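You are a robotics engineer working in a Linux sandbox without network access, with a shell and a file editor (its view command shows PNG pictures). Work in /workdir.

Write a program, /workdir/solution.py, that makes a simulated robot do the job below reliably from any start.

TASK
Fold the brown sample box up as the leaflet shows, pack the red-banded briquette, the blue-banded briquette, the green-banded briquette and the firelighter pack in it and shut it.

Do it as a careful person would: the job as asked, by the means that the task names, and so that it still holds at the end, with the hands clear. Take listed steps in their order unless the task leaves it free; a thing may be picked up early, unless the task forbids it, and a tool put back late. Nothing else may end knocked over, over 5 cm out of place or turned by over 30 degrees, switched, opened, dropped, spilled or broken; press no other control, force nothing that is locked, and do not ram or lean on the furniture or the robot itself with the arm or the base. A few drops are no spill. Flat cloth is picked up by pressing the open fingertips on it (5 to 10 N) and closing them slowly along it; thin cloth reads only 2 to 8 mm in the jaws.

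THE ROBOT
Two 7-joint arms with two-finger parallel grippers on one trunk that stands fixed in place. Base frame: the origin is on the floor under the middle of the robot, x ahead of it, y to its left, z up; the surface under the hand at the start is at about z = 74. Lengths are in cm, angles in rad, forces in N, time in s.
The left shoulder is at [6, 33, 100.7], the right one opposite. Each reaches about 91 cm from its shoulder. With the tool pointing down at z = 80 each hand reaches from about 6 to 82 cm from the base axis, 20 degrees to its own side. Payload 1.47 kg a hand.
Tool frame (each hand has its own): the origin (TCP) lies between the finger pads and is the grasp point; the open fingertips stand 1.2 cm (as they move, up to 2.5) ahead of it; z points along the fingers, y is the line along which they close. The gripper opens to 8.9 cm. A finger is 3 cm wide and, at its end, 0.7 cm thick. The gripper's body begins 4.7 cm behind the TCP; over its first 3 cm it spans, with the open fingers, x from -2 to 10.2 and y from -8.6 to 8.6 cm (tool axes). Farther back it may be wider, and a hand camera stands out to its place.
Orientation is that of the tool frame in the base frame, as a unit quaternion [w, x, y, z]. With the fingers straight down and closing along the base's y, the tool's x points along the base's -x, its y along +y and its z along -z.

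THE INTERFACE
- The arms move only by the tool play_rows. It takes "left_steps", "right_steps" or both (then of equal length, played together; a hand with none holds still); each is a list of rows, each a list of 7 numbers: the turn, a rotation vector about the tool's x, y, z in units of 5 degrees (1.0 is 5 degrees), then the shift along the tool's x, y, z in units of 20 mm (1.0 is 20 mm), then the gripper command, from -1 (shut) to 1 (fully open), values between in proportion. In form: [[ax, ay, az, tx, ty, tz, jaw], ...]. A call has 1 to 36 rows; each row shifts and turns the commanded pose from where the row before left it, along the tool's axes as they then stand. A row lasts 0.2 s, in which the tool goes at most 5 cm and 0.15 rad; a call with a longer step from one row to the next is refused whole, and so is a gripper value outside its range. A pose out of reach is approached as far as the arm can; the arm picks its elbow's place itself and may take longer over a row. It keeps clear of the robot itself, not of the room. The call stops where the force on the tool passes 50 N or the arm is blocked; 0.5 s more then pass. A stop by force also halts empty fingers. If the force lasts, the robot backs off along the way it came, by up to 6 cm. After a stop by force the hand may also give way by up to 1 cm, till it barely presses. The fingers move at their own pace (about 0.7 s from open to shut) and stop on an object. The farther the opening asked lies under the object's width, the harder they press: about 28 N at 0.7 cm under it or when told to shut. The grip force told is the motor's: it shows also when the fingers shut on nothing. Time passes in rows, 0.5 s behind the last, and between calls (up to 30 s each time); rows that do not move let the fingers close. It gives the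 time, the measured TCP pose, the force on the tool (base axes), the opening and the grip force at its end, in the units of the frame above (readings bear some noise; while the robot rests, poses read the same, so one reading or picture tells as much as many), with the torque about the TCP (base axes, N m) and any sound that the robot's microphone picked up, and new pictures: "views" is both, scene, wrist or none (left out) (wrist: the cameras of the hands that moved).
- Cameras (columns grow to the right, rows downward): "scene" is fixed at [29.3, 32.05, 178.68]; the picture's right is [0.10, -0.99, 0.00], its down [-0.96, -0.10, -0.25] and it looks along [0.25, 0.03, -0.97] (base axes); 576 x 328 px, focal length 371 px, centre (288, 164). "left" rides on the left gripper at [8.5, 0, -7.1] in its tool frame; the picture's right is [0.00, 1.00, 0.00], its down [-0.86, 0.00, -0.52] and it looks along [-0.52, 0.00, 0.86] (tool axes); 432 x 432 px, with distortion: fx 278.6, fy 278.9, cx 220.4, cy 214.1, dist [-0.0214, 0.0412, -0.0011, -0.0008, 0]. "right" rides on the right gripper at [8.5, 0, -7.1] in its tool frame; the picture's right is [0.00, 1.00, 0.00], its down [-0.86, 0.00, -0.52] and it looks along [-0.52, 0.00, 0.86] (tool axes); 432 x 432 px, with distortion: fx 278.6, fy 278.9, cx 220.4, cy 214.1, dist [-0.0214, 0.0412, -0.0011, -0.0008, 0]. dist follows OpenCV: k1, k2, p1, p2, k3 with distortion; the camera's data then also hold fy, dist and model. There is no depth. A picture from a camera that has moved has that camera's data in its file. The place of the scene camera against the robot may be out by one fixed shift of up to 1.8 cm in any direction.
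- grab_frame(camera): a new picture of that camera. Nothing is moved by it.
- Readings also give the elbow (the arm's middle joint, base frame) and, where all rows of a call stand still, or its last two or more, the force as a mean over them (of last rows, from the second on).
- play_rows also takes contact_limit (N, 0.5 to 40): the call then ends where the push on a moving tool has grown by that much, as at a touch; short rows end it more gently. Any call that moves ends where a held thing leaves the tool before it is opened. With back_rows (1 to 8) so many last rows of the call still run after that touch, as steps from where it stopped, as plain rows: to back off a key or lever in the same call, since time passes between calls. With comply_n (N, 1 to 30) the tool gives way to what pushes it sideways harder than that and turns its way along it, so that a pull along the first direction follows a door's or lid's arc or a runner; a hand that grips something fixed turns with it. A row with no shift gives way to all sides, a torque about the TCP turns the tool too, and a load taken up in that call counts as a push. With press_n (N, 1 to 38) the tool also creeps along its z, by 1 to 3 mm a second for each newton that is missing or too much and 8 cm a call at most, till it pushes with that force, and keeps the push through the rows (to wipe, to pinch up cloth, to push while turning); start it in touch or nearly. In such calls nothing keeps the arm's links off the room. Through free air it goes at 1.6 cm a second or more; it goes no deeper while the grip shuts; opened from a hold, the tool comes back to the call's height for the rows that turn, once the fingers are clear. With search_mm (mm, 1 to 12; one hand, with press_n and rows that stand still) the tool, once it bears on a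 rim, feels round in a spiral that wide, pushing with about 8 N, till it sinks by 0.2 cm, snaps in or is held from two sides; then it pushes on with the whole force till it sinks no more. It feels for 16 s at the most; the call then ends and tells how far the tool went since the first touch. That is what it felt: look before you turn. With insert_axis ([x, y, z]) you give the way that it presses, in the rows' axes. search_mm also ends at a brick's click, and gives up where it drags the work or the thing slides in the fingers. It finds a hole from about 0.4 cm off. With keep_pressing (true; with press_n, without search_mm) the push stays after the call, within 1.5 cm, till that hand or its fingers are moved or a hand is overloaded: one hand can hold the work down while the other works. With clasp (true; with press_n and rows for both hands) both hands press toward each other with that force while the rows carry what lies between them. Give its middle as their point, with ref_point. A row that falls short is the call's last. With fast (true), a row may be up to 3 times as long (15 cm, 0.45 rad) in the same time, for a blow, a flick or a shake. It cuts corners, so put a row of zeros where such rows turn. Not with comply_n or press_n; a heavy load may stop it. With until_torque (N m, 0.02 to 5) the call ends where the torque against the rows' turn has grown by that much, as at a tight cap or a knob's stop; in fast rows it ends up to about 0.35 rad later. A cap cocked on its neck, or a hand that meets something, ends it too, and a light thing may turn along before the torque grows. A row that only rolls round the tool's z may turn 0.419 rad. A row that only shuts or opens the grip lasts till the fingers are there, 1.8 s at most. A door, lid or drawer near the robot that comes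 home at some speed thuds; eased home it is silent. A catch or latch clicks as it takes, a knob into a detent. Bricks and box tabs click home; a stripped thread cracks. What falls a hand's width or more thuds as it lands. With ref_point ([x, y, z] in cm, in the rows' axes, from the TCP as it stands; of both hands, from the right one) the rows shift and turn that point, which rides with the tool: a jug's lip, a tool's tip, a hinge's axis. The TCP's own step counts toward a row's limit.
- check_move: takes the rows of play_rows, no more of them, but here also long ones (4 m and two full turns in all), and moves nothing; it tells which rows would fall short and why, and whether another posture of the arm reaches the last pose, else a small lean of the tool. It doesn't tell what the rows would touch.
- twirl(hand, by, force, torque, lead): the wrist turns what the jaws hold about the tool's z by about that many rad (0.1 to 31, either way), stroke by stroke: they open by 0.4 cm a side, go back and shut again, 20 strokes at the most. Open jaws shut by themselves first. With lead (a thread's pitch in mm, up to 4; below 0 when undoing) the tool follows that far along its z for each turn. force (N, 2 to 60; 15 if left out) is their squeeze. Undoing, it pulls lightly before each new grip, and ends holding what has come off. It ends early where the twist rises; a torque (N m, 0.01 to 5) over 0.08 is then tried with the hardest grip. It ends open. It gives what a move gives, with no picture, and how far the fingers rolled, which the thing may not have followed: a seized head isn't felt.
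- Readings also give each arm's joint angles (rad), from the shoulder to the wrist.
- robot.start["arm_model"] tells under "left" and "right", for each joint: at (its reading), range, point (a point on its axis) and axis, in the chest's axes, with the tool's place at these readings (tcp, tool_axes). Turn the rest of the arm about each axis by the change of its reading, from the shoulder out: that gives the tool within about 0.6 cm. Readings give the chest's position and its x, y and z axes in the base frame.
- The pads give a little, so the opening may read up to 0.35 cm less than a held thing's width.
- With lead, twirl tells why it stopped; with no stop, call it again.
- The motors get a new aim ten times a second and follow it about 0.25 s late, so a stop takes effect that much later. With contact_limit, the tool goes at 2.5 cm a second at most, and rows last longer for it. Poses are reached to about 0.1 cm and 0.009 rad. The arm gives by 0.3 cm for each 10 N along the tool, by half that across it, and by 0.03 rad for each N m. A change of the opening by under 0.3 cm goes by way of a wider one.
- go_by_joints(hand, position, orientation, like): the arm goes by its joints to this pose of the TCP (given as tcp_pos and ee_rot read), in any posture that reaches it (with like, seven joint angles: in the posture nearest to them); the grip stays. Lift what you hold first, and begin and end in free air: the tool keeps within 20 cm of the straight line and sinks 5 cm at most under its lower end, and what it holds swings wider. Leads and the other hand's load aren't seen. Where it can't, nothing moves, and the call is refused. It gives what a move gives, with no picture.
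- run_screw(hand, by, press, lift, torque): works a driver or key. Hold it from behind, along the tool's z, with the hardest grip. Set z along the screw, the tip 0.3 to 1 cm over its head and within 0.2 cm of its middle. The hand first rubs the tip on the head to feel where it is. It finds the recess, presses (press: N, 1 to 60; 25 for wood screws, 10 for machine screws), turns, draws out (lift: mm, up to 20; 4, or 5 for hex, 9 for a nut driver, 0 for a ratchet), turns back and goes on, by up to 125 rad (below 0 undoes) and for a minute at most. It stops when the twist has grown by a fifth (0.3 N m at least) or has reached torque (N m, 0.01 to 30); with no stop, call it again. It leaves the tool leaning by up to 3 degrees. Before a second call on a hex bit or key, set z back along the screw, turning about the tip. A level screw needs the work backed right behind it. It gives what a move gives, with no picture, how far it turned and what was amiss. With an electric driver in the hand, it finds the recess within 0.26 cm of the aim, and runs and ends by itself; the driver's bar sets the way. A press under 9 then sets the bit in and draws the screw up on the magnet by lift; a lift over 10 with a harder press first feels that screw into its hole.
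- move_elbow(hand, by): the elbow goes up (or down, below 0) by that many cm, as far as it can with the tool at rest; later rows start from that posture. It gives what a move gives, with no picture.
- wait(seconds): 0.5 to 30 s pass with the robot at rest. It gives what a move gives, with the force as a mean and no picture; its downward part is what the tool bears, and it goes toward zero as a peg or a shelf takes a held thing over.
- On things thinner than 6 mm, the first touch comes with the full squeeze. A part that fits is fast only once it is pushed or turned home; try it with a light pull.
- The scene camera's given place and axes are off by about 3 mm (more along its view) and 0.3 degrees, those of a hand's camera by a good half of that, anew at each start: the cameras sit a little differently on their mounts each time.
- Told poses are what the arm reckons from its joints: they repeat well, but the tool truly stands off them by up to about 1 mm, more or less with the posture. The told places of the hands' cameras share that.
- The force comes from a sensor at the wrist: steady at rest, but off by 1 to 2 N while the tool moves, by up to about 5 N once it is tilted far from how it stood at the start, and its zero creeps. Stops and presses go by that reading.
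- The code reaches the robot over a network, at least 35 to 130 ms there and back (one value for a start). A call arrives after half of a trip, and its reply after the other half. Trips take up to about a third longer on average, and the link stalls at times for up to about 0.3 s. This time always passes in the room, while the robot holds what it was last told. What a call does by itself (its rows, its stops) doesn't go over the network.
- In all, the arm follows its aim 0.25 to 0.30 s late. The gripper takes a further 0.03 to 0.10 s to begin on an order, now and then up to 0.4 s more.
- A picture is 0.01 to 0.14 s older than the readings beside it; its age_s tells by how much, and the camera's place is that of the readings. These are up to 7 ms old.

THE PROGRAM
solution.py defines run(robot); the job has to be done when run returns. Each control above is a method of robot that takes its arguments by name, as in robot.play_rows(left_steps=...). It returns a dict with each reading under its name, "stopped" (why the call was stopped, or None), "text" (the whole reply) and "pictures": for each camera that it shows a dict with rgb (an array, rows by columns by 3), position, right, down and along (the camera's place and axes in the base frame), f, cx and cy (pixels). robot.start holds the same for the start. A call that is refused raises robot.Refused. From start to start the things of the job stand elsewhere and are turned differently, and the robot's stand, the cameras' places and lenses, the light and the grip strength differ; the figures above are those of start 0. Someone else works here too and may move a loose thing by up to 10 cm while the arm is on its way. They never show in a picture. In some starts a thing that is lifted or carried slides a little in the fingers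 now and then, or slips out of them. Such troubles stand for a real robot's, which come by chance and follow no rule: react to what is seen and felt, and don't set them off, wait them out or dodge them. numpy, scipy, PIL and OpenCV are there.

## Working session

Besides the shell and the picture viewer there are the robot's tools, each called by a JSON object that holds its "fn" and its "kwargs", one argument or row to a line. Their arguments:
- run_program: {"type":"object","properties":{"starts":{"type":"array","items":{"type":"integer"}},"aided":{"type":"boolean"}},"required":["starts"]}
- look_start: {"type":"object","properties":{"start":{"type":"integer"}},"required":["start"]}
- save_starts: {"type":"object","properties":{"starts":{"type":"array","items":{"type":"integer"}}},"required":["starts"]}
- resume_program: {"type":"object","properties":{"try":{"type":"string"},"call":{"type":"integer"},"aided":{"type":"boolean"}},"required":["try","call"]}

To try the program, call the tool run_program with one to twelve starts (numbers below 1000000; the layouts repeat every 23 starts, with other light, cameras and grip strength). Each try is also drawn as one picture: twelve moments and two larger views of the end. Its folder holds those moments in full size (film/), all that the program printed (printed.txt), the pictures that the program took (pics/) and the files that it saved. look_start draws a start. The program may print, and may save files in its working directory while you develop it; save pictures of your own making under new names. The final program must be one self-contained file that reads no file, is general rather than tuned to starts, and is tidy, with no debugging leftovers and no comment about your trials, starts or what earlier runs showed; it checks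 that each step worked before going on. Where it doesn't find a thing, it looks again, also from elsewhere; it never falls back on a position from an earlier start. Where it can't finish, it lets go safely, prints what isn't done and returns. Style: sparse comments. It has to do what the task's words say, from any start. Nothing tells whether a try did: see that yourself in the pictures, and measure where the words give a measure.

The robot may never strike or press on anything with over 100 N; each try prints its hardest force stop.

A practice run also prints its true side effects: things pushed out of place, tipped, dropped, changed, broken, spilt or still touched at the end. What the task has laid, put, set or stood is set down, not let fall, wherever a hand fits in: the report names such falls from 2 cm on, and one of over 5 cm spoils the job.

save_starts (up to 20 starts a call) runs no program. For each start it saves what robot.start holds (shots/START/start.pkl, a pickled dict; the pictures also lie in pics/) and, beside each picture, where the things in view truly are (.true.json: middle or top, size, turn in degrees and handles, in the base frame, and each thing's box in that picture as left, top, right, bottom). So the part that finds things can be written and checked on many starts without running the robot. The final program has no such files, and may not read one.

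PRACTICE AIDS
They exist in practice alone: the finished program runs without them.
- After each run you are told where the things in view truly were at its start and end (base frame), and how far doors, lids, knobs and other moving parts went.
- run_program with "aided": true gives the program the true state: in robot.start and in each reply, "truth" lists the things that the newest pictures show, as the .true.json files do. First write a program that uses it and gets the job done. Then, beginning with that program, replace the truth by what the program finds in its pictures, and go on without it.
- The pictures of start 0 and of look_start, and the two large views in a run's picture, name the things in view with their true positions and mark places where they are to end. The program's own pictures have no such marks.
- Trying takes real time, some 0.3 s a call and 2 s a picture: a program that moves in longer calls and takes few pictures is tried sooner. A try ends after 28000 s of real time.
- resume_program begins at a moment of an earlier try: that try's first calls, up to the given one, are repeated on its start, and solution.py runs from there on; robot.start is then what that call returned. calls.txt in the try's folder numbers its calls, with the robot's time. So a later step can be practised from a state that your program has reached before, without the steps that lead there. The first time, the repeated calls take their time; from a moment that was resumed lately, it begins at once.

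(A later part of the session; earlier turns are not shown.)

```bash
cd /workdir && cat src/a_core.py src/b_see.py
```

```text
import re
from functools import partial

import cv2
import numpy as np
from scipy import ndimage, optimize
from scipy.spatial.transform import Rotation

HANDS = ("left", "right")
SHOULDER = {"left": np.array([6.0, 33.0]), "right": np.array([6.0, -33.0])}
TABLE = 74.0
OPEN = 8.9
CARD = 0.3
UP = np.array([0.0, 0.0, 1.0])
TIP = np.array([0.0, 0.0, 2.45])
MIDDLE = np.array([0.0, 6.0, 0.0])
GRIP = 1.0
SIDE = {1: "right", -1: "left"}


class Trouble(Exception):
    """A step that did not work out."""


def vec(*values):
    return np.array(values, float)


def sided(s):
    """The hand on this side of the robot, and the other one."""
    return SIDE[s], SIDE[-s]


def unit(v):
    v = np.asarray(v, float)
    return v / np.linalg.norm(v)


def sin(deg):
    return np.sin(np.radians(deg))


def cos(deg):
    return np.cos(np.radians(deg))


def wrap(deg, period=360.0):
    return (deg + period / 2) % period - period / 2


def heading(v):
    return float(np.degrees(np.arctan2(v[1], v[0])))


def ramp(x, *pairs):
    return float(np.interp(x, *zip(*pairs)))


def turn(axis, deg):
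    return Rotation.from_rotvec(unit(axis) * np.radians(deg)).as_matrix()


def axes(z, x):
    """Tool axes with the fingers along z and the camera side toward x."""
    z = unit(z)
    x = unit(np.asarray(x, float) - z * np.dot(x, z))
    return np.column_stack([x, np.cross(z, x), z])


def downward(yaw):
    return axes(-UP, (cos(yaw), sin(yaw), 0))


def tip_reach(width):
    """How far the fingertips stand ahead of the TCP at this opening."""
    return np.sqrt(5.5 ** 2 - (width / 2 - 0.85) ** 2) - 2.98


class Place:
    """A level frame on the table: u across, v along, z up from the table top."""

    def __init__(self, x, y, yaw):
        self.origin, self.yaw, self.R = vec(x, y, TABLE), float(yaw), turn(UP, yaw)

    def point(self, *p):
        return self.origin + self.R @ np.ravel(p)

    def points(self, many):
        return self.origin + many @ self.R.T

    def way(self, *d):
        return self.R @ np.ravel(d)

    def local(self, p):
        return (np.asarray(p) - self.origin) @ self.R

    def tool(self, z, x):
        return axes(self.way(z), self.way(x))

    def pose(self, where, R, on_tool=(0, 0, 0), width=None):
        """The waypoint that puts a point of the tool at a place in this frame."""
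        return self.point(where) - R @ np.asarray(on_tool, float), R, width


class Arms:
    """Turns waypoints into rows and keeps track of the commanded poses."""

    def __init__(self, robot):
        self.robot, self.last, self.heard = robot, robot.start, ""
        self.aim = {h: self.pose(h) for h in HANDS}
        self.gap = {h: float(np.clip(self.width(h), 0, OPEN)) for h in HANDS}
        self.pressed = dict.fromkeys(HANDS, False)

    def pose(self, hand):
        w, x, y, z = self.last[hand + "_ee_rot"]
        return vec(*self.last[hand + "_tcp_pos"]), Rotation.from_quat([x, y, z, w]).as_matrix()

    def force(self, hand):
        return vec(*self.last[hand + "_ft_force"])

    def width(self, hand):
        return float(self.last[hand + "_grip_width"])

    def path(self, hand, way, step=4.0, spin=8.0):
        """One (position, axes, opening) for each row along the waypoints."""
        (p, R), gap, path = self.aim[hand], self.gap[hand], []
        for point in way:
            P = p if point[0] is None else np.asarray(point[0], float)
            Q = R if point[1] is None else point[1]
            goal = gap if len(point) < 3 or point[2] is None else point[2]
            twist = Rotation.from_matrix(R.T @ Q).as_rotvec()
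            n = int(np.ceil(max(np.linalg.norm(P - p) / step, np.degrees(np.linalg.norm(twist)) / spin,
                                abs(goal - gap) / 2.5, 1) - 1e-6))
            for t in np.arange(1, n + 1) / n:
                path.append((p + (P - p) * t, R @ Rotation.from_rotvec(twist * t).as_matrix(), gap + (goal - gap) * t))
            p, R, gap = P, Q, goal
        return path

    def rows(self, hand, path):
        (p, R), rows = self.aim[hand], []
        for P, Q, gap in path:
            twist = np.degrees(Rotation.from_matrix(R.T @ Q).as_rotvec())
            rows.append([float(a) for a in (*twist / 5, *(P - p) @ R / 2, np.clip(gap / OPEN * 2 - 1, -1, 1))])
            p, R = P, Q
        return rows

    def play(self, paths, carrying=False, **options):
        """Plays paths for one or both hands; returns why they were stopped, or None."""
        while any(paths.values()):
            n = min(36, max(map(len, paths.values())))
            part = {h: (p + [p[-1]] * n)[:n] for h, p in paths.items() if p}
            self.note(self.robot.play_rows(**{h + "_steps": self.rows(h, p) for h, p in part.items()}, **options))
            stopped = self.last["stopped"]
            row = re.search(r"row (\d+)", stopped or "")
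            done = min(n, int(row[1])) if row else n
            for hand, path in part.items():
                p, R, self.gap[hand] = path[done - 1]
                miss, load = np.linalg.norm(p - self.pose(hand)[0]), np.linalg.norm(self.force(hand))
                adrift = self.last["stopped"] or "press_n" in options or (miss > 0.25 and load < 2)
                self.aim[hand] = self.pose(hand) if adrift else (p, R)
                if not (stopped or "press_n" in options or self.pressed[hand]) and miss > 1.8 + 0.09 * load:
                    self.aim[hand] = self.pose(hand)
                    stopped = f"the {hand} hand fell {miss:.1f} cm short"
                self.pressed[hand] = "press_n" in options
            if not stopped:
                paths = {h: p[n:] for h, p in paths.items()}
            elif "held thing left" in stopped and not carrying:
                paths = {h: self.path(h, (part[h] + paths[h][n:])[done - 1:], 4.9, 8.5) for h in part}
            else:
                return stopped
        return None

    def note(self, reply):
        self.last = reply
        self.heard += reply["text"]

    def move(self, hand, *way, step=4.0, spin=8.0, **options):
        stopped = self.play({hand: self.path(hand, way, step, spin)}, **options)
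        if stopped:
            raise Trouble(stopped)

    def shift(self, hand, by, width=None, **options):
        self.move(hand, (self.aim[hand][0] + by, None, width), **options)

    def rest(self, hand, rows=3, width=None, **options):
        self.move(hand, *[(None, None, self.gap[hand] if width is None else width)] * rows, **options)

    def ease(self, hand, *way, limit=5.0, **options):
        """Moves slowly where nothing should be in the way."""
        self.move(hand, *way, step=0.5, contact_limit=limit, **options)

    def touch(self, hand, by, limit=3.0, step=0.2):
        """Feels along a line; tells whether something was met."""
        path = self.path(hand, [(self.aim[hand][0] + by, None)], step)
        return bool(self.play({hand: path}, contact_limit=limit))

    def joints(self, hand):
        return vec(*self.last[hand + "_joint angles"])

    def posture(self, hand, p, R):
        """Joint angles for a pose, with the elbow upright over the line from shoulder to wrist."""
        model, side = self.robot.start["arm_model"][hand], -1 if hand == "left" else 1
        chest, frame = vec(*self.last["chest position"]), np.array(self.last["chest axes"])
        bearing = heading(p[:2] - 15 * R[:2, 2] - SHOULDER[hand])
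        seed = np.radians([side * bearing, 0, 0, 100, 0, 90, side * wrap(bearing - self.lean(R)[1])])

        def error(q):
            P, Q = vec(*model["tcp"]), Rotation.from_matrix(np.transpose(model["tool_axes"]))
            for axis, point, angle in list(zip(model["axis"], model["point"], q - model["at"]))[::-1]:
                spin = Rotation.from_rotvec(vec(*axis) * angle)
                P, Q = spin.apply(P - point) + point, spin * Q
            return np.r_[P - frame @ (p - chest), 20 * (Q * Rotation.from_matrix(frame @ R).inv()).as_rotvec(), q[2]]

        low, high = np.transpose(model["range"]) + [[0.1], [-0.1]]
        return optimize.least_squares(error, np.clip(seed, low + 0.01, high - 0.01), bounds=(low, high), max_nfev=40).x

    def straighten(self, hand, p, R):
        """Goes by joints to a pose in free air, unless the arm is there in a good posture."""
        like = self.posture(hand, p, R)
        if np.abs(like - self.joints(hand)).max() > 0.45 or np.linalg.norm(p - self.pose(hand)[0]) > 1.0:
            x, y, z, w = Rotation.from_matrix(R).as_quat()
            try:
                self.note(self.robot.go_by_joints(hand=hand, position=p.tolist(), orientation=[w, x, y, z],
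                                                  like=like.tolist()))
            except self.robot.Refused:
                return
            self.aim[hand] = self.pose(hand)

    @staticmethod
    def lean(R):
        """A tool's tilt from straight down, and the yaw of its camera."""
        lean = Rotation.align_vectors([R[:, 2]], [-UP])[0]
        return lean.as_rotvec(), heading(lean.inv().apply(R[:, 0]))

    def across(self, hand, P, Q):
        """Waypoints straight to a pose, rolling the way that the wrist allows."""
        p, R = self.aim[hand]
        (lean0, yaw0), (lean1, yaw1) = self.lean(R), self.lean(Q)
        near0 = heading(p[:2] - 15 * R[:2, 2] - SHOULDER[hand])
        near0 += np.degrees(self.joints(hand)[6]) * (1 if hand == "left" else -1)
        near1 = heading(P[:2] - 15 * Q[:2, 2] - SHOULDER[hand])
        yaw0, yaw1 = near0 + wrap(yaw0 - near0), near1 + wrap(yaw1 - near1)
        angle = np.hypot(yaw1 - yaw0, np.degrees(np.linalg.norm(lean1 - lean0)))
        n = int(np.ceil(max(np.linalg.norm(P - p) / 4.5, angle / 7.8, 1)))
        return [(p + (P - p) * t, Rotation.from_rotvec(lean0 + (lean1 - lean0) * t).as_matrix()
                 @ downward(yaw0 + (yaw1 - yaw0) * t)) for t in np.arange(1, n + 1) / n]

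    def travel(self, hand, goal, height=14.0, **options):
        """Up, across at no less than this height, and down to a waypoint."""
        (p, R), (P, Q), width = self.aim[hand], goal[:2], goal[2] if len(goal) > 2 else None
        if p[2] < TABLE + height - 0.1:
            self.move(hand, (vec(p[0], p[1], TABLE + height), R), **options)
        top = vec(P[0], P[1], max(P[2], TABLE + height))
        stopped = self.play({hand: self.path(hand, self.across(hand, top, Q) + [(top, Q, width)], 4.6, 8.4)}, **options)
        if stopped and "short" not in stopped:
            raise Trouble(stopped)
        self.straighten(hand, top, Q)
        if np.linalg.norm(P - self.aim[hand][0]) > 0.05 or stopped:
            self.move(hand, (top, Q, width), (P, Q), **options)

    def picture(self, camera):
        self.note(self.robot.wait(seconds=0.5))
        return self.robot.grab_frame(camera=camera)["pictures"][camera]


def whole(*half):
    return [*half, *[(-u, v) for u, v in reversed(half)]]


def blank_panels():
    """For each panel of the flat blank: its parent, a point of its crease, the way into it, its outline."""
    panels = {
        "base": (None, (0, 0), (0, 1), whole((10.15, -7.4), (10.15, 7.4))),
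        "front wall": ("base", (0, -7.4), (0, -1), whole((10.15, -12.32), (10.15, -7.4))),
        "wall top": ("front wall", (0, -12.32), (0, -1), whole((9.85, -12.99), (9.85, -12.32))),
        "inner wall": ("wall top", (0, -12.99), (0, -1), whole((9.65, -17.6), (9.85, -12.99))),
        "back wall": ("base", (0, 7.4), (0, 1), whole((10.15, 7.4), (10.15, 12.32))),
        "lid": ("back wall", (0, 12.32), (0, 1), whole((9.68, 12.32), (9.68, 26.18))),
        "flap": ("lid", (0, 26.18), (0, 1), whole((9.05, 26.18), (8.1, 30.15))),
    }
    for s, name in ((1, "right"), (-1, "left")):
        def mirrored(*outline):
            return [(s * u, v) for u, v in outline]
        side = name + " side"
        panels[side] = "base", (s * 10.15, 0), (s, 0), mirrored((10.15, -7.07), (15.07, -7.07), (15.07, 7.07), (10.15, 7.07))
        for e, end, length in ((-1, "front", 12.95), (1, "back", 12.6)):
            panels[f"{name} {end} ear"] = side, (0, e * 7.07), (0, e), mirrored(
                (10.35, e * 7.07), (14.9, e * 7.07), (14.9, e * (length - 1.9)), (13.9, e * length), (10.35, e * length))
        panels[name + " wing"] = "lid", (s * 9.68, 0), (s, 0), mirrored(
            (9.68, 12.8), (10.7, 13.05), (11.8, 13.9), (12.8, 15.25), (13.6, 17.5), (13.9, 19.5), (13.8, 23.8), (9.68, 25.4))
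        panels[name + " tab"] = "inner wall", (0, -17.6), (0, -1), mirrored((3.85, -17.6), (7.25, -17.6), (7.05, -17.9), (4.05, -17.9))
    return panels


PANELS = blank_panels()
ITEMS = {"red-banded briquette": (9.5, 3.5, 3.5, "red"), "blue-banded briquette": (9.5, 3.5, 3.5, "blue"),
         "green-banded briquette": (9.5, 3.5, 3.5, "green"), "firelighter pack": (9.0, 3.6, 2.6, "yellow")}


def folded(folds):
    """For each panel the 4x4 matrix from the flat blank to its place at these crease angles."""
    moves = {}
    for name, (parent, crease, way, _) in PANELS.items():
        move, pivot = np.eye(4), vec(*crease, CARD / 2)
        if folds.get(name):
            move[:3, :3] = turn((way[1], -way[0], 0), folds[name])
            move[:3, 3] = pivot - move[:3, :3] @ pivot
        moves[name] = moves[parent] @ move if parent else move
    return moves


def moved(move, points):
    return points @ move[:3, :3].T + move[:3, 3]


def solids(box, folds):
    """The corners of each panel in the base frame."""
    return [box.points(moved(move, vec(*[(u, v, z) for u, v in PANELS[name][3] for z in (0, CARD)])))
            for name, move in folded(folds).items()]


def block(xs, ys, zs):
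    return vec(*[(x, y, z) for x in xs for y in ys for z in zs])


def footprint(place):
    return place.points(block((-4.75, 4.75), (-1.8, 1.8), (0,)))


def gripper(width, whole_hand):
    """Convex shapes round the fingers and their body, in the tool frame; for a whole hand, camera and wrist too."""
    half, tip = width / 2, tip_reach(width)
    shapes = [block((-2.1, 3.5), (-5.2, 5.2), (-4.6, -7))]
    for s in (-1, 1):
        pad = block((-1.6, 1.6), (s * half, s * (half + 1.3)), (tip, tip - 4.3))
        knuckle = block((-1.9, 1.9), (s * half / 2, s * (half + 5.1)), (tip - 6.1, -7))
        shapes += [pad, np.vstack([pad[1::2], knuckle])]
    if whole_hand:
        shapes += [block((-5.5, 11), (-5.2, 5.2), (-5.5, -12)), block((-5.5, 5.5), (-5.5, 5.5), (-12, -30))]
    return shapes


def clearance(shapes):
    """A function that tells how far a convex shape on the table stays from all of these."""
    def raster(outlines):
        mask = np.zeros((500, 700), np.uint8)
        for corners in outlines:
            cv2.fillConvexPoly(mask, cv2.convexHull(np.int32((corners[:, 1::-1] + (35, 0)) * 40)), 1, shift=3)
        return mask > 0

    distance = ndimage.distance_transform_edt(~raster(shapes)) / 5 if shapes else np.full((500, 700), 99.0)
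    return lambda shape: distance[raster([shape])].min(initial=99.0)


class Shot:
    """A picture from a hand's camera, with the robot's own parts masked."""

    def __init__(self, picture, mount):
        self.data, self.mount = picture, mount
        self.rgb = cv2.GaussianBlur(np.asarray(picture["rgb"], np.float32), (0, 0), 0.7)
        self.clear = np.ones(self.rgb.shape[:2], bool)
        self.logs, self.redness = np.log(self.rgb + 12), self.rgb[..., 0] - self.rgb[..., 2]
        self.warmth, self.light = self.logs[..., 0] - self.logs[..., 2], self.logs.mean(2)

    def camera(self):
        """Place and axes, corrected by the mount's shift and turn."""
        frame = vec(*[self.data[k] for k in ("right", "down", "along")])
        return self.data["position"] + self.mount[:3] @ frame, Rotation.from_rotvec(self.mount[3:]).as_matrix() @ frame

    def project(self, points):
        place, frame = self.camera()
        seen = (points - place) @ frame.T
        x, y = np.moveaxis(seen[..., :2] / np.maximum(seen[..., 2:], 0.5), -1, 0)
        k1, k2, p1, p2, k3 = self.data.get("dist", np.zeros(5))
        r = np.minimum(x * x + y * y, 1.4)
        gain = 1 + r * (k1 + r * (k2 + r * k3))
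        a, b = np.clip(x, -1, 1), np.clip(y, -1, 1)
        x, y = x * gain + 2 * p1 * a * b + p2 * (r + 2 * a * a), y * gain + 2 * p2 * a * b + p1 * (r + 2 * b * b)
        return np.stack([self.data["f"] * x + self.data["cx"] - 0.5,
                         self.data.get("fy", self.data["f"]) * y + self.data["cy"] - 0.5], -1)

    def cover(self, shapes, scale=1):
        """The mask of convex shapes, each given by its corners."""
        mask = np.zeros(np.multiply(self.clear.shape, scale), np.uint8)
        for corners in shapes:
            if np.max((corners - self.data["position"]) @ self.data["along"]) < 1:
                continue
            pixels = np.clip((self.project(corners) + 0.5) * scale - 0.5, -2e4, 2e4)
            cv2.fillConvexPoly(mask, cv2.convexHull(np.int32(pixels * 8)), 1, shift=3)
        return mask > 0

    def hide(self, shapes):
        self.clear &= ~ndimage.binary_dilation(self.cover(shapes), iterations=3)

    def read(self, image, pixels):
        """An image's values at these pixels; NaN where nothing can be seen."""
        at = np.moveaxis(pixels[..., ::-1], -1, 0)
        return ndimage.map_coordinates(np.where(self.clear, image, np.nan), at, order=1, cval=np.nan)

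    def at(self, image, points):
        return self.read(image, self.project(points))


class Rim:
    """Points on the outline that the box shows in a picture, and where the picture has that outline."""

    def __init__(self, shot, box, folds, skip=()):
        self.shot, self.parts, normals = shot, {}, []
        mask = shot.cover(solids(box, folds), 2)
        for name, move in folded(folds).items():
            corners = vec(*[(u, v, 0) for u, v in PANELS[name][3]])
            flat, along = [], []
            for a, b in zip(corners, np.roll(corners, -1, 0)):
                n = max(1, int(np.linalg.norm(b - a) / 0.6))
                flat += [a + (b - a) * (k + 0.5) / n for k in range(n)]
                along += [unit(b - a) * 0.1] * n
            low, high, ahead = (shot.project(box.points(moved(move, flat + shift)))
                                for shift in (0 * UP, CARD * UP, np.array(along)))
            normal = (ahead - low)[:, ::-1] * (1, -1)
            normal /= np.linalg.norm(normal, axis=1, keepdims=True) + 1e-9
            normal *= np.sign(np.sum(normal * (low - low.mean(0)), 1))[:, None]
            upper = np.sum((high - low) * normal, 1) > 0
            pixels = np.where(upper[:, None], high, low)
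            free = np.full(len(flat), name not in skip)
            for reach in (1.2, 4):
                at = ((pixels + reach * normal + 0.5) * 2 - 0.5)[:, ::-1].T
                free &= ~ndimage.map_coordinates(mask, at, order=0, cval=0)
            self.parts[name] = (flat + CARD * upper[:, None] * UP)[free]
            normals.append(normal[free])
        self.normals = np.concatenate(normals)

    def points(self, folds):
        return np.concatenate([moved(move, self.parts[name]) for name, move in folded(folds).items()])

    def match(self, box, folds, reach):
        """Finds the nearest step from card to background across each point."""
        pixels = self.shot.project(box.points(self.points(folds)))
        steps = np.arange(-reach - 3, reach + 3.1, 0.5)
        across = pixels[:, None] + steps[:, None] * self.normals[:, None]
        drop, linear = (profile[:, :-6] - profile[:, 6:] for profile in
                        (self.shot.read(image, across) for image in (self.shot.warmth, self.shot.redness)))
        steps = steps[3:-3]
        self.visible = np.isfinite(drop[:, np.abs(steps) < 1.1]).all(1)
        best = np.argmax(np.minimum(np.nan_to_num(drop), 0.45) * (1 - 0.4 * np.abs(steps) / reach), 1)
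        self.found = self.visible & (drop[np.arange(len(best)), best] > 0.13)
        linear = np.nan_to_num(linear) * (np.abs(steps - steps[best][:, None]) < 4.1)
        weights = np.clip(linear - 0.55 * linear.max(1, keepdims=True), 0, None) + 1e-9
        self.edges = pixels + (weights @ steps / weights.sum(1))[:, None] * self.normals

    def misses(self, box, folds):
        pixels = self.shot.project(box.points(self.points(folds)))
        return np.sum((pixels - self.edges) * self.normals, 1)[self.found]


def search_box(shots, box, folds, reach, swing, step=1.0, count=3):
    """Places within reach and swing of a guess whose outline has most card inside and least outside."""
    shifts = np.mgrid[-reach:reach + 0.1:step, -reach:reach + 0.1:step, 0:1].reshape(3, -1).T
    yaws = box.yaw + np.arange(-swing, swing + 0.1, 3 * step)
    scores = np.zeros((len(yaws), len(shifts)))
    for shot in shots:
        rim = Rim(shot, box, folds)
        points, normals = rim.points(folds)[::4], rim.normals[::4]
        here = shot.project(box.points(points))
        out = np.stack([np.sum((shot.project(box.points(points + d)) - here) * normals, 1) for d in np.eye(3)], 1) * (1, 1, 0)
        out *= step / (np.linalg.norm(out, axis=1, keepdims=True) + 1e-9)
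        for k, yaw in enumerate(yaws):
            turned = Place(*box.origin[:2], yaw)
            inner, outer = (shot.at(shot.warmth, turned.points(points + s * out) + shifts[:, None]) for s in (-1, 1))
            scores[k] += np.nansum(np.clip(inner - outer, -0.35, 0.35), 1)
    places = []
    for _ in range(count):
        k, i = np.unravel_index(np.argmax(scores), scores.shape)
        places.append(Place(*(box.origin + shifts[i])[:2], yaws[k]))
        scores[np.ix_(np.abs(wrap(yaws - yaws[k])) < 7 * step, np.linalg.norm(shifts - shifts[i], axis=1) < 3 * step)] = -np.inf
    return places


class Fit:
    """The box's place and its loose creases, fitted to the outline in some pictures."""

    def __init__(self, shots, box, folds, loose=(), mounts=(), skip=(), reaches=(12, 7, 4, 3)):
        first = np.r_[box.origin[:2], box.yaw, [folds.get(name, 0) for name in loose], np.ravel(mounts)]
        spread = np.r_[5, 5, 15, np.full(len(loose), 8.0), np.tile([0.05, 0.05, 0.07, 0.001, 0.001, 0.001], len(mounts))]
        prior = np.r_[first[:3 + len(loose)], np.zeros(6 * len(mounts))]

        def misses(x):
            self.box, self.folds = Place(*x[:3]), {**folds, **dict(zip(loose, x[3:]))}
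            for mount, values in zip(mounts, x[3 + len(loose):].reshape(-1, 6)):
                mount[:] = values
            return np.concatenate([rim.misses(self.box, self.folds) for rim in rims] + [(x - prior) / spread])

        x, rims = first, []
        for reach in reaches:
            misses(x)
            rims = [Rim(shot, self.box, self.folds, skip) for shot in shots]
            for rim in rims:
                rim.match(self.box, self.folds, reach)
            result = optimize.least_squares(misses, x, loss="cauchy", f_scale=reach / 4, x_scale=spread, max_nfev=12)
            x = result.x
        self.hits = int(np.sum(np.abs(misses(x)[:-len(x)]) < 1.2))
        self.share = self.hits / max(1, sum(rim.visible.sum() for rim in rims))
        doubt = np.sqrt(np.diag(np.linalg.pinv(result.jac.T @ result.jac)))
        self.sure = self.share > 0.45 and self.hits > 30 and doubt[:2].max() < 0.08 and doubt[2] < 0.4
        self.doubt = dict(zip(loose, doubt[3:]))


def gauge(shot, box, folds, name):
    """The angle of a crease that covers most card and least else; of equally good ones, the nearest to that expected."""
    angles = np.arange(-40 if "ear" in name else 0, 111, 5)
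    covers = np.array([shot.cover(solids(box, {**folds, name: angle})) & shot.clear for angle in angles])
    if covers.all(0).sum() < 500:
        return folds[name]
    cardlike = np.clip((shot.warmth - np.median(shot.warmth[covers.all(0)]) + 0.3) * 10, -1, 1)
    scores = vec(*[cardlike[cover].sum() for cover in covers])
    good = angles[scores >= scores.max() - 0.08 * np.ptp(scores) - 20]
    return float(good[np.argmin(np.abs(good - folds[name]))])


def grid(us, vs, z=0.0):
    return np.stack(np.broadcast_arrays(us[:, None], vs[None], z), -1)


def find_corner(shots):
    """The front right corner of the grey table, from the steps in brightness at its two edges."""
    def edge(frame, across, along, flip):
        points = frame.points(grid(across, along)[..., [1, 0, 2] if flip else [0, 1, 2]])
        light = np.concatenate([shot.at(shot.light, points) for shot in shots], 1)
        rise = np.clip(light[4:] - light[:-4], 0, 0.9) ** 2
        score = np.nansum(rise, 1) / (np.isfinite(rise).sum(1) + 30)
        weights = np.clip(score - 0.7 * score.max(), 0, None) * (np.abs(across - across[np.argmax(score) + 2]) < 1)[2:-2]
        return score.max(), weights @ across[2:-2] / (weights.sum() + 1e-9)

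    def corner(yaw):
        frame = Place(0, 0, yaw)
        front, x = edge(frame, np.arange(22, 52, 0.2), np.arange(5, 65, 1.0), False)
        right, y = edge(frame, np.arange(-22, 12, 0.2), np.arange(x + 1, x + 50, 1.0), True)
        return min(front, right), (front + right) * (1 - 0.05 * abs(yaw) ** 0.5), Place(*frame.point(x, y, 0)[:2], yaw)

    weaker, _, place = max(map(corner, np.arange(-6, 6.1, 1.0)), key=lambda found: found[1])
    return place if weaker > 0.1 else None


def find_item(shot, name, table, white):
    """The place of a briquette or the pack on the table, its u along the thing; None if it isn't seen whole."""
    cell, half = 0.2, ITEMS[name][2] / 2
    ground = table.points(grid(np.arange(-3, 55, cell), np.arange(0, 85, cell), half))
    pixels = shot.project(ground)
    logs = np.stack([shot.read(shot.logs[..., k], pixels) for k in range(3)], -1)
    seen = np.isfinite(logs[..., 0])
    if seen.sum() < 2000:
        return None
    r, g, b = np.moveaxis(np.nan_to_num(logs - white), -1, 0)
    yellow = ndimage.binary_opening((g - b > 0.65) & (r - g < 0.5) & (r > g), iterations=2)
    mask = {"red": (r - np.maximum(g, b) > 0.55) & (g - b < 0.3), "green": g - np.maximum(r, b) > 0.25,
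            "blue": b - np.maximum(r, g) > 0.3, "yellow": yellow}[ITEMS[name][3]]
    is_pack = mask is yellow
    mask = ndimage.binary_closing(mask, iterations=4) if is_pack else ndimage.binary_opening(mask, iterations=2)
    labels, count = ndimage.label(ndimage.binary_fill_holes(mask))
    areas = ndimage.sum(labels > 0, labels, range(1, count + 1)) * cell ** 2
    if not count or not (20 < areas.max() < 90 if is_pack else 6 < areas.max() < 28):
        return None
    blob = labels == np.argmax(areas) + 1
    if not seen[ndimage.binary_dilation(blob, iterations=2)].all():
        return None
    if is_pack:
        hull = cv2.convexHull(np.float32(ground[blob][:, :2]))
        centre, size, angle = cv2.minAreaRect(hull)
        return Place(*centre, angle if size[0] > size[1] else angle + 90)
    centre, lengths, whiteness = ground[blob].mean(0), np.arange(-5.2, 5.25, 0.1), shot.logs.min(2)
    rims = np.interp(np.abs(lengths[10:-10]), (1.55, 1.95, 2.35), (0, 1, 0))
    rims, ends = rims / rims.sum() - 1 / len(rims), np.r_[-4:-2.3:0.2, 2.4:4.1:0.2]

    def match(yaw):
        """How well the band's white rims and the flanks of the dark ends fit this direction."""
        place = Place(*centre[:2], yaw)
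        _, v, z = place.local(shot.camera()[0]) - half * UP

        def surface(image, along, arc, radius):
            arc = np.arctan2(v, z) + arc
            return shot.at(image, place.points(grid(along, radius * np.sin(arc), half + radius * np.cos(arc))))

        white = surface(whiteness, lengths, np.linspace(-1, 1, 9), half)
        scores = np.correlate(np.nan_to_num(white - np.nanmean(white)).mean(1), rims, "valid")
        shift = (np.argmax(scores) - 10) * 0.1
        inner, outer = (surface(shot.light, ends + shift, vec(-1.57, 1.57), half + d) for d in (-0.3, 0.2))
        flanks = np.nan_to_num(np.clip(outer - inner, -0.4, 0.4)).mean()
        return scores.max() + 1.5 * flanks, Place(*place.point(shift, 0, 0)[:2], yaw)

    return max(map(match, range(0, 180, 2)), key=lambda found: found[0])[1]
```

```bash
cd /workdir && cat src/c_hands.py src/d_fold.py
```

```text
class Sight:
    """Keeps track of the table, the box, its creases and the things to pack."""

    def __init__(self, robot):
        self.arms, self.mounts = Arms(robot), dict(zip(HANDS, np.zeros((2, 6))))
        self.table = self.box = self.white = self.corner_shots = None
        self.folds, self.fast, self.items = {}, set(), {}

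    def shot(self, hand):
        shot = Shot(self.arms.picture(hand), self.mounts[hand])
        for h in HANDS:
            p, R = self.arms.pose(h)
            shot.hide([p + corners @ R.T for corners in gripper(np.clip(self.arms.width(h), 0, OPEN), h != hand)])
        return shot

    def view(self, hand, point, yaw=0.0, width=None):
        """A picture from above a point, or from as near to it as the arm reaches well."""
        out = point[:2] - SHOULDER[hand]
        point = vec(*SHOULDER[hand] + unit(out) * np.clip(np.linalg.norm(out), 28, 66), point[2])
        self.arms.travel(hand, (point, downward(yaw), width), min(18, point[2] - TABLE))
        return self.shot(hand)

    def hide_wood(self, shot):
        """Masks the table beside the grey one, which may have the colour of card."""
        shot.hide([self.table.points(block((x, x + 10), (-16, 0.3), (0,))) for x in range(-20, 60, 10)])

    def survey(self):
        """Finds the table's corner and the blank."""
        shots = [self.shot(hand) for hand in HANDS]
        for x, y in ((42, 0), (54, 10), (34, -10), (None, None)):
            self.table = find_corner(shots)
            guesses = search_box(shots, Place(50, 18, -90), {}, 24, 180, 2, 4)
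            fit = max((Fit(shots, box, {}, reaches=(20, 12, 7, 4)) for box in guesses), key=lambda fit: fit.hits)
            if self.table and fit.hits > 50 and fit.share > 0.3:
                self.box, self.corner_shots = fit.box, shots
                self.note_items(shots[0])
                return
            if x is not None:
                shots = [self.view("left", vec(x, y + 42, 106)), self.view("right", vec(x, y, 106))]
        raise Trouble("the table or the blank was not found")

    def calibrate(self, hand):
        """Finds how a camera sits on its mount, from the flat blank seen in three directions."""
        point, mount = self.box.point(0, 4, 24), self.mounts[hand]
        bearing = heading(point[:2] - SHOULDER[hand])
        shots = [self.view(hand, point, bearing + yaw, OPEN) for yaw in (115, 0, -115)]
        for shot in shots:
            self.hide_wood(shot)
        fit = Fit(shots, self.box, {}, mounts=[mount])
        if fit.share < 0.6 or np.abs(mount).max() > 0.9:
            mount[:] = 0
            raise Trouble("the pictures of the blank disagree")
        self.box, self.table = fit.box, find_corner(self.corner_shots) or self.table

    def fit(self, shot, creases=()):
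        """Brings the box's place and folds up to date from a picture; tells whether that was possible."""
        def near(box, **options):
            folds = dict(self.folds)
            for name in creases:
                folds[name] = gauge(shot, box, folds, name)
            return Fit([shot], box, folds, [name for name in folds if name not in self.fast], **options)

        self.hide_wood(shot)
        fit = near(self.box)
        if not fit.sure:
            guesses = search_box([shot], self.box, self.folds, 14, 45)
            fit = max((near(box, reaches=(20, 12, 7, 4)) for box in guesses), key=lambda fit: fit.hits)
        if fit.sure:
            self.box, self.folds = fit.box, fit.folds
        return fit.sure

    def look(self, hand, u, v, creases=(), yaw=0.0, height=23.0, width=None):
        """Finds the box from above a place on it, or else from higher up."""
        aside = 1 if hand == "left" else -1
        for shift in ((0, 0, 0), (-6, 2 * aside, 7), (7, 5 * aside, 9)):
            shot = self.view(hand, self.box.point(u, v, height) + shift, yaw, width)
            if self.fit(shot, creases):
                return shot
        raise Trouble("the box was not found")

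    def check(self, hand, u, v, name, expected, least, **options):
        """Makes sure that a crease has stayed folded."""
        self.folds[name] = expected
        self.look(hand, u, v, [name], **options)
        if self.folds[name] < least:
            raise Trouble(f"the {name} stands at {self.folds[name]:.0f} degrees")

    def note_items(self, shot):
        """Notes the things that a picture of the left hand shows, and returns their names."""
        if self.white is None:
            bare = self.table.points(grid(np.arange(2, 35), np.arange(35, 75)))
            self.white = vec(*[np.nanmedian(shot.at(shot.logs[..., k], bare)) for k in range(3)])
        seen = {name: place for name in ITEMS if (place := find_item(shot, name, self.table, self.white))}
        self.items.update(seen)
        return set(seen)

    def find(self, name):
        """Looks for a thing from one place after the other."""
        spots = [self.items[name].origin] if name in self.items else []
        spots += [self.box.origin] + [self.table.point(x, y, 0) for x, y in ((10, 48), (30, 50), (14, 70), (30, 22), (8, 5))]
        for spot in spots:
            if name in self.note_items(self.view("left", spot + 27 * UP, width=OPEN)):
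                return
        raise Trouble(f"the {name} was not found")


class Hands(Sight):
    """Holds and moves the box and the things to pack."""

    def __init__(self, robot):
        super().__init__(robot)
        self.holding, self.carried = dict.fromkeys(HANDS), None

    def release(self, hand):
        hold, self.holding[hand] = self.holding[hand], None
        if hold in ("side", "front wall"):
            self.arms.shift(hand, 0.4 * UP)
            self.arms.rest(hand, 2, width=3.5)
        if hold:
            self.arms.shift(hand, 8 * UP)

    def park(self, hand):
        self.release(hand)
        self.arms.travel(hand, (self.table.point(6, 54 if hand == "left" else -12, 22), downward(0)), 16)

    def withdraw(self):
        """Takes both hands back along their fingers and out of the way."""
        for hand in sorted(HANDS, key=lambda hand: bool(self.holding[hand])):
            p, R = self.arms.aim[hand] = self.arms.pose(hand)
            if not self.holding[hand] and p[2] < TABLE + 16:
                gripping = self.arms.width(hand) > self.arms.gap[hand] + 0.2 and not (hand == "left" and self.carried)
                self.arms.rest(hand, 2, width=self.arms.width(hand) + 1.5 if gripping else None)
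                self.arms.play({hand: self.arms.path(hand, [(p - 7 * R[:, 2], R)], 1.5)})
            self.park(hand)

    def bear_down(self, hand, hold, force, depth=1.6, width=None):
        if not self.arms.touch(hand, -depth * UP):
            raise Trouble("the box was not felt")
        self.holding[hand] = hold
        self.arms.rest(hand, 7, width=width, press_n=force, keep_pressing=True)

    def press(self, hand, where, R, force, width=0.0):
        """Holds the box down with the fingertips."""
        def at(lift):
            return self.box.pose(where + lift * UP, R, (0, 0, tip_reach(width)), width)

        self.release(hand)
        self.arms.travel(hand, at(max(6.5 - where[2], 2)), 10)
        self.arms.ease(hand, at(0.9))
        self.bear_down(hand, "press", force)

    def pinch(self, hand, wall, where, camera, width, lean=(0, 0, 0)):
        """Takes an upright wall between the fingers, their tips pressing on the table or the base."""
        def at(offset, z, w):
            return self.box.pose(vec(*where, z) + offset, self.box.tool(-UP, camera), (0, 0, tip_reach(w)), w)

        self.release(hand)
        self.arms.travel(hand, at(lean, 6.5, width), 10)
        self.arms.ease(hand, at(lean, 1.0, width))
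        self.arms.move(hand, *[at(0, 0.9, 1.2 if wall == "side" else 1.6)] * 2, step=1.5)
        self.bear_down(hand, wall, 12, 1.2, width=0)
        if abs(self.arms.width(hand) - (0.2 if wall == "side" else 0.95)) > 0.35:
            raise Trouble(f"the {wall} is not between the fingers")

    def carry(self, hand, goal, twist, pitch=0.0, **options):
        """Takes the pinched box to a place, tipped about its front edge if the lid has to clear something."""
        box, edge, (p, R) = self.box, vec(0, -7.55, 0), self.arms.pose(hand)
        self.arms.aim[hand] = p, R

        def at(t, tip):
            place, tilt = Place(*(box.origin + (goal.origin - box.origin) * t)[:2], box.yaw + twist * t), turn((1, 0, 0), tip)
            return place.point(edge + tilt @ (box.local(p) - edge) + min(0.5, tip / 10) * UP), place.R @ tilt @ box.R.T @ R

        shares = np.linspace(0, 1, int(abs(twist) / 6) + 2)
        self.box = goal
        self.arms.move(hand, at(0, pitch / 2), *[at(t, pitch) for t in shares], at(1, pitch / 2), at(1, 0), step=2, **options)
        self.arms.rest(hand, 6, press_n=12, keep_pressing=True)

    def drag(self, where, goal):
        """Draws a point of the blank along under the pressed fingertips; it slips, so the hand goes farther."""
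        way, twist = goal.point(where) - self.box.point(where), goal.yaw - self.box.yaw
        stroke, bearing = 1.25 * way + 0.3 * unit(way), heading(self.box.point(where)[:2] - SHOULDER["left"])
        R = downward(bearing + wrap(heading(way) - bearing, 180) - twist / 2)
        self.press("left", self.box.local(self.box.point(where) - (stroke - way) / 2) + CARD * UP, R, 8, OPEN)
        p, R = self.arms.pose("left")
        self.arms.move("left", (p + stroke, turn(UP, twist) @ R), step=1.2, spin=3, press_n=8, keep_pressing=True)
        self.release("left")
        self.box = goal

    def pick(self, name):
        """Takes a thing by its middle, after a close look."""
        def yaw():
            bearing = heading(self.items[name].origin[:2] - SHOULDER["left"])
            return bearing + wrap(self.items[name].yaw - bearing, 180)

        for _ in range(4):
            if name not in self.items:
                self.find(name)
            before = self.items[name]
            if name not in self.note_items(self.view("left", before.point(0, 0, 14), yaw(), OPEN)):
                self.find(name)
            elif np.linalg.norm(self.items[name].origin - before.origin) < 2.5:
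                break
        else:
            raise Trouble(f"the {name} does not lie still")
        place, R = self.items[name], downward(yaw())
        room = clearance([footprint(other) for other in self.items.values() if other is not place])
        width = next((w for w in (6.5, 5.8, 5.2, 4.8) if all(
            room(place.points(block((-1.5, 1.5), (s * w / 2, s * (w / 2 + 1.2)), (0,)))) > 0.4 for s in (-1, 1))), 4.4)

        def at(lift, w):
            return place.point(0, 0, GRIP + lift + tip_reach(w)), R, w

        self.arms.travel("left", at(5, width), 10)
        self.arms.ease("left", at(0.3, width), limit=4)
        self.arms.move("left", at(0, 4.2), *[(None, None, 2.5)] * 3)
        if abs(self.arms.width("left") - ITEMS[name][1]) > 0.35:
            raise Trouble(f"the {name} is not between the fingers")
        self.carried = name

    def still_carried(self):
        if self.carried and self.arms.width("left") < 3.0:
            self.carried = None
        return bool(self.carried)

    def put(self, place, floor, sweep=()):
        """Sets the carried thing down; low over the floor, it first goes along the sweep, across its length."""
        R = downward(place.yaw)

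        def at(v, lift):
            return place.point(0, v, floor + GRIP + lift + tip_reach(3.5)), R

        entry = sweep[0] if sweep else 0
        self.arms.travel("left", at(entry, 6.2), 10, carrying=True)
        if not self.still_carried():
            raise Trouble("the thing has slipped out")
        self.arms.ease("left", at(entry, 1.4), limit=4, carrying=True)
        self.arms.ease("left", *[at(v, 1.4) for v in sweep[1:]], at(0, 1.4), carrying=True)
        if not self.arms.touch("left", -2 * UP, 4, 0.3):
            raise Trouble("nothing was felt under the thing")
        self.arms.rest("left", 3, width=self.arms.width("left") + 0.7)
        self.items[self.carried], self.carried = place, None
        self.arms.shift("left", 7 * UP, step=1.5)


class Flap:
    """A panel that swings about a crease from `flat` toward `up`, pushed from behind by shut fingers."""

    def __init__(self, box, crease, flat, length, camera, up=UP):
        self.box, self.crease, self.length = box, vec(*crease), length
        self.flat, self.up, self.camera = vec(*flat), vec(*up), vec(*camera)

    def ways(self, angle):
        """Along the panel, and out of its back."""
        return self.flat * cos(angle) + self.up * sin(angle), self.flat * sin(angle) - self.up * cos(angle)

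    def finger(self, angle, tilt, depth, slide=0.0, clear=0.0):
        """The waypoint for this angle, with the tip `depth` past the edge and `slide` toward the camera."""
        along, back = self.ways(angle)
        z = -self.up * cos(tilt) - self.flat * sin(tilt)
        ahead = self.up * sin(tilt) - self.flat * cos(tilt)
        if angle + tilt < 90:
            tip = self.length * along + CARD / 2 * back + depth * z - 1.2 * ahead
        else:
            corners = [0.6 * ahead, -0.6 * ahead, 1.2 * ahead - 1.05 * z, -1.2 * ahead - 1.05 * z]
            tip = (self.length - depth) * along + (CARD / 2 - min(c @ back for c in corners)) * back
        where = self.crease + tip + slide * self.camera + clear * self.flat
        return self.box.pose(where, self.box.tool(z, self.camera), TIP, 0)
```

```bash
cd /workdir && sed -n 1,215p src/e_job.py
```

```text
class Job(Hands):
    """The steps of the leaflet. Panels are lifted from beneath, where they stand out over the table's edge."""

    def station(self, name):
        edge = self.table.origin[0]
        x, y, yaw = {"sides": (3.9, 18.5, -90), "front": (np.clip(48 - edge, 9, 13.5), 18.5, -90),
                     "wings": (21.2, 18.5, 90), "pack": (max(49.5 - edge, 9), 17.5, 90)}[name]
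        return Place(*self.table.point(x, y, 0)[:2], self.table.yaw + yaw)

    def is_at(self, name, along, across=1.5, twist=2.5):
        goal = self.station(name)
        u, v, _ = goal.local(self.box.origin)
        return abs(v) < along and abs(u) < across and abs(wrap(self.box.yaw - goal.yaw)) < twist

    def overhangs(self, box, slack=0.0):
        """Whether the front corners of both sides stand out over the table's edge as they should."""
        corners = [self.table.local(box.point(15 * s, -7, 0)) for s in SIDE]
        return abs(self.table.local(box.origin)[1] - 18.5) < 1.5 + slack and all(
            abs(corner[0] + 3.1) < 0.6 + slack for corner in corners) and abs(wrap(box.yaw - self.table.yaw + 90)) < 10

    def next_drag(self, box):
        """The point to draw and the place that the blank will reach: drawn off its middle, it turns."""
        goal = self.station("sides")
        twist, middle = wrap(goal.yaw - box.yaw), box.point(MIDDLE)
        shift = (self.table.point(14, 25, 0) if abs(twist) > 45 else goal.point(MIDDLE)) - middle
        shift, spin = shift * min(1, 12 / np.linalg.norm(shift)), np.radians(np.clip(twist, -32, 32))
        plans = []
        for where in block((-4, 0, 4), range(-8, 23, 2), (0,)):
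            lever = np.cross(UP, box.way(where - MIDDLE)) / 14 ** 2
            move = shift + lever * 35 ** 2 * (spin - lever @ shift) / (1 + 35 ** 2 * lever @ lever)
            yaw = box.yaw + np.degrees(lever @ move)
            place = Place(*(middle + move - turn(UP, yaw) @ MIDDLE)[:2], yaw)
            ends = box.point(where), place.point(where)
            if all(self.table.local(p)[0] > 7.5 and np.linalg.norm(p[:2] - SHOULDER["left"]) < 67 for p in ends):
                cost = np.sum((move - shift) ** 2) + (35 * (lever @ move - spin)) ** 2 + np.linalg.norm(lever)
                plans.append((cost, where, place))
        if not plans:
            raise Trouble("the blank is out of reach")
        return min(plans, key=lambda plan: plan[0])[1:]

    def route(self):
        """Places of the blank on its way to the table's edge."""
        places = [self.box]
        while len(places) < 40 and not self.overhangs(places[-1]):
            a, b = places[-1], self.next_drag(places[-1])[1]
            places += [Place(*p) for p in np.linspace((*a.origin[:2], a.yaw), (*b.origin[:2], b.yaw), 4)[1:]]
        return places

    def make_room(self):
        """Sets aside the things that the blank would run into; tells whether there were any."""
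        for name in ITEMS:
            if name not in self.items:
                self.find(name)
        swept = [shape for place in self.route()[2:] for shape in solids(place, {})]
        room = clearance(swept)
        names = [name for name, place in self.items.items() if room(footprint(place)) < 0.3]
        for name in names:
            free = clearance(swept + [footprint(place) for other, place in self.items.items() if other != name])
            spots = [Place(*self.table.point(x, y, 0)[:2], 0) for x in range(8, 30, 4) for y in range(42, 74, 2)]
            spots = [spot for spot in spots if free(footprint(spot)) > 3]
            if not spots:
                raise Trouble("there is no room to turn the blank")
            if not self.still_carried():
                self.pick(name)
            self.put(min(spots, key=lambda spot: np.linalg.norm(spot.origin - self.items[name].origin)), 0)
        return bool(names)

    def lay_out(self, slack=0.0):
        """Brings the blank to the table's edge, its front overhanging."""
        for _ in range(16):
            if self.overhangs(self.box, slack):
                return
            self.park("right")
            if not self.make_room():
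                self.drag(*self.next_drag(self.box))
            self.look("left", 0, 5, height=26)
        raise Trouble("the blank does not follow the fingers")

    def measure(self, hand):
        self.lay_out(1.0)
        self.park(next(other for other in HANDS if other != hand))
        self.calibrate(hand)

    def enter(self, hand, goal):
        """Goes in along the fingers, beside the edge of a panel."""
        p, R, width = goal
        self.arms.travel(hand, (p - 4.5 * R[:, 2], R, width), 10)
        self.arms.ease(hand, goal)

    def fold_side(self, s):
        worker, holder = sided(s)
        self.lay_out(0.3)
        self.park(worker)
        self.press(holder, vec(-4.5 * s, 2, CARD), self.box.tool(-UP, (-s, 0, 0)), 15, OPEN)
        self.look(worker, 16 * s, 2, width=0)
        if not self.overhangs(self.box, 0.6):
            raise Trouble("the blank has moved")
        side = Flap(self.box, (10.15 * s, -7, CARD / 2), (s, 0, 0), 4.92, (0, 1, 0))

        def at(t, clear=0.0):
            return side.finger(t, ramp(t, (70, 30), (140, 15)), ramp(t, (60, 2.3), (100, 1.2)), ramp(t, (60, 0), (110, 7)), clear)

        self.enter(worker, at(0, 0.7))
        self.arms.move(worker, *[at(t, -0.2 * (t < 60)) for t in (*range(0, 31, 5), *range(37, 136, 7), *range(140, 181, 5))], step=0.9)
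        self.arms.rest(worker, 4)
        self.folds.update({f"{SIDE[s]} side": 85, f"{SIDE[s]} front ear": -37, f"{SIDE[s]} back ear": -37})
        self.arms.move(worker, at(150), at(130), at(110), (at(100)[0] + self.box.way(2.5 * s, 0, 3), None), step=1.5)
        self.check(worker, 14 * s, 2, f"{SIDE[s]} side", 85, 72)

    def hold_side(self, s):
        """Pinches a side and slides the box in from the table's edge, where both hands reach round it."""
        holder, worker = sided(s)
        if self.holding[holder] != "side":
            self.park(worker)
            self.release(holder)
            self.look(holder, 6 * s, 2)
            self.pinch(holder, "side", (10.15 * s, 3.5), (0, 1, 0), 5.5, (1.25 * s, 0, 0))
        if not self.is_at("front", 1.2):
            goal = self.station("front")
            self.carry(holder, goal, wrap(goal.yaw - self.box.yaw), press_n=3)

    def fold_ear(self, s, end):
        worker, name = sided(s)[0], f"{SIDE[s]} {'back' if end > 0 else 'front'} ear"
        self.hold_side(-s)
        self.look(worker, 14 * s, 2, width=0)
        box, side = self.box, np.clip(self.folds[f"{SIDE[s]} side"], 75, 85)
        crease, flat, inward = vec(s * cos(side), 0, sin(side)), vec(0, end, 0), vec(-s * sin(side), 0, cos(side))

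        def at(t, lift=0.0):
            along, back = flat * cos(t) + inward * sin(t), flat * sin(t) - inward * cos(t)
            behind = 1.5 * abs(sin(t)) + 1.1 * abs(cos(t)) + CARD / 2
            where = (10.15 * s, 7.07 * end, CARD / 2) + 3.8 * along + behind * back + (lift + ramp(t, (0, 2.6), (60, 1.2))) * crease
            return box.pose(where, box.tool(-crease, (0, 1, 0)), TIP, 0)

        start = np.clip(self.folds[name] - 8, -50, -20)
        self.arms.travel(worker, at(start, 4), 10)
        self.arms.ease(worker, at(start))
        self.arms.move(worker, *[at(t) for t in (*range(-20, 150, 10), 150, 150, 150)], step=1)
        self.arms.rest(worker, 2)
        self.folds[name] = 77
        self.arms.move(worker, at(125), at(100), at(85), at(75, 5.5), step=1.5)
        self.check(worker, 14 * s, 2, name, 77, 55)

    def roll_front_wall(self):
        """Raises the front wall, rolls its top over the ears and clamps the inner wall against it."""
        self.hold_side(-1)
        self.look("right", 12, -2, width=0)
        arms, box, camera = self.arms, self.box, (-1, 0, 0)
        wall, held = Flap(box, (0, -7.4, CARD / 2), (0, -1, 0), 10.2, camera), arms.pose("left")[0]

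        def lift(t, clear):
            return wall.finger(t, ramp(t, (60, 30), (90, 10)), 2.3, ramp(t, (60, 2), (85, -5)), clear)

        def roll(t):
            top = min(0.8 * t, 88)
            inner = Flap(box, (0, -7.4 + 0.67 * sin(top), 5.07 + 0.67 * cos(top)), UP, 4.6, camera, (0, 1, 0))
            return inner.finger(t, ramp(t, (0, 80), (60, 90)), 1.2, -5)

        def tool(tilt):
            return box.tool((0, sin(tilt), -cos(tilt)), camera)

        def jaws(t, tilt, width=None, radius=3.3):
            v, z = -6.73 + radius * sin(t) - CARD / 2 * cos(t), 5.07 + radius * cos(t) + CARD / 2 * sin(t)
            width = width or (v + 7.6) / cos(tilt)
            return box.pose((5, v, z), tool(tilt), (0, width / 2, tip_reach(width)), width)

        def clamp(v, tilt, z, width=0.0):
            return box.pose((5, v, z), tool(tilt), TIP, width)

        self.enter("right", lift(0, 0.8))
        arms.move("right", *[lift(t, -0.25 * (t < 60)) for t in range(0, 96, 5)], step=1)
        self.folds.update({"front wall": 55, "wall top": 45})
        arms.move("right", *[roll(t) for t in (*range(15, 90, 8), *range(90, 121, 5), 120, 120, 110, 100, 90)], step=0.4)
        box = self.box = Place(*(box.origin + arms.pose("left")[0] - held)[:2], box.yaw)
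        arms.move("right", *[jaws(90, 0, width) for width in np.arange(0.5, 5.6, 0.5)])
        arms.move("right", jaws(90, 15, 5.5), jaws(90, 25, 5.5), jaws(95, 25),
                  *[jaws(t, ramp(t, (110, 25), (155, 0)), None, ramp(t, (100, 3.5), (150, 4.3))) for t in range(100, 157, 7)],
                  step=0.4, spin=4)
        arms.move("right", *[clamp(-6.6, -8, 0.25, 2.2)] * 2, step=0.3, spin=3)
        for v, tilt, z in [(-7.5, -8, 0.45), *[(-7.4, tilt, 0.85) for tilt in (-3, 2, 7, 12)]] * 3:
            arms.move("right", *[clamp(v, tilt, z)] * 3, step=0.3, spin=3)
            if arms.width("right") < 1.1:
                break
        else:
            raise Trouble("the inner wall did not go home")
        arms.rest("right", 2, width=3)
        arms.shift("right", -7 * arms.aim["right"][1][:, 2])
        walls = ("front wall", "wall top", "inner wall", "left side", "right side", "left front ear", "right front ear")
        self.folds.update(dict.fromkeys(walls, 90))
        self.fast.update(walls)

    def press_wall_top(self, u, force):
        self.press("right", vec(u, -7.1, 5.3), self.box.tool(-UP, (1, 0, 0)), force)

    def lock_tabs(self):
        self.hold_side(-1)
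        self.look("right", 12, 0)
        for u, force in ((5.3, 18), (5.3, 28), (9, 28)):
            self.press_wall_top(u, force)
            if self.arms.heard.count("click") >= 2:
                return
        raise Trouble("the tabs did not click home")

    def set_back_ear(self, s):
        """Squeezes a back ear against its side, so that it stays square and the back wall passes it."""
        worker, name = sided(s)[0], f"{SIDE[s]} back ear"
        if s > 0:
            self.release("right")
            self.hold_side(-1)
        elif not self.holding["right"]:
            self.look("right", 12, 0)
            self.press_wall_top(5.3, 16)
        self.release(worker)
```

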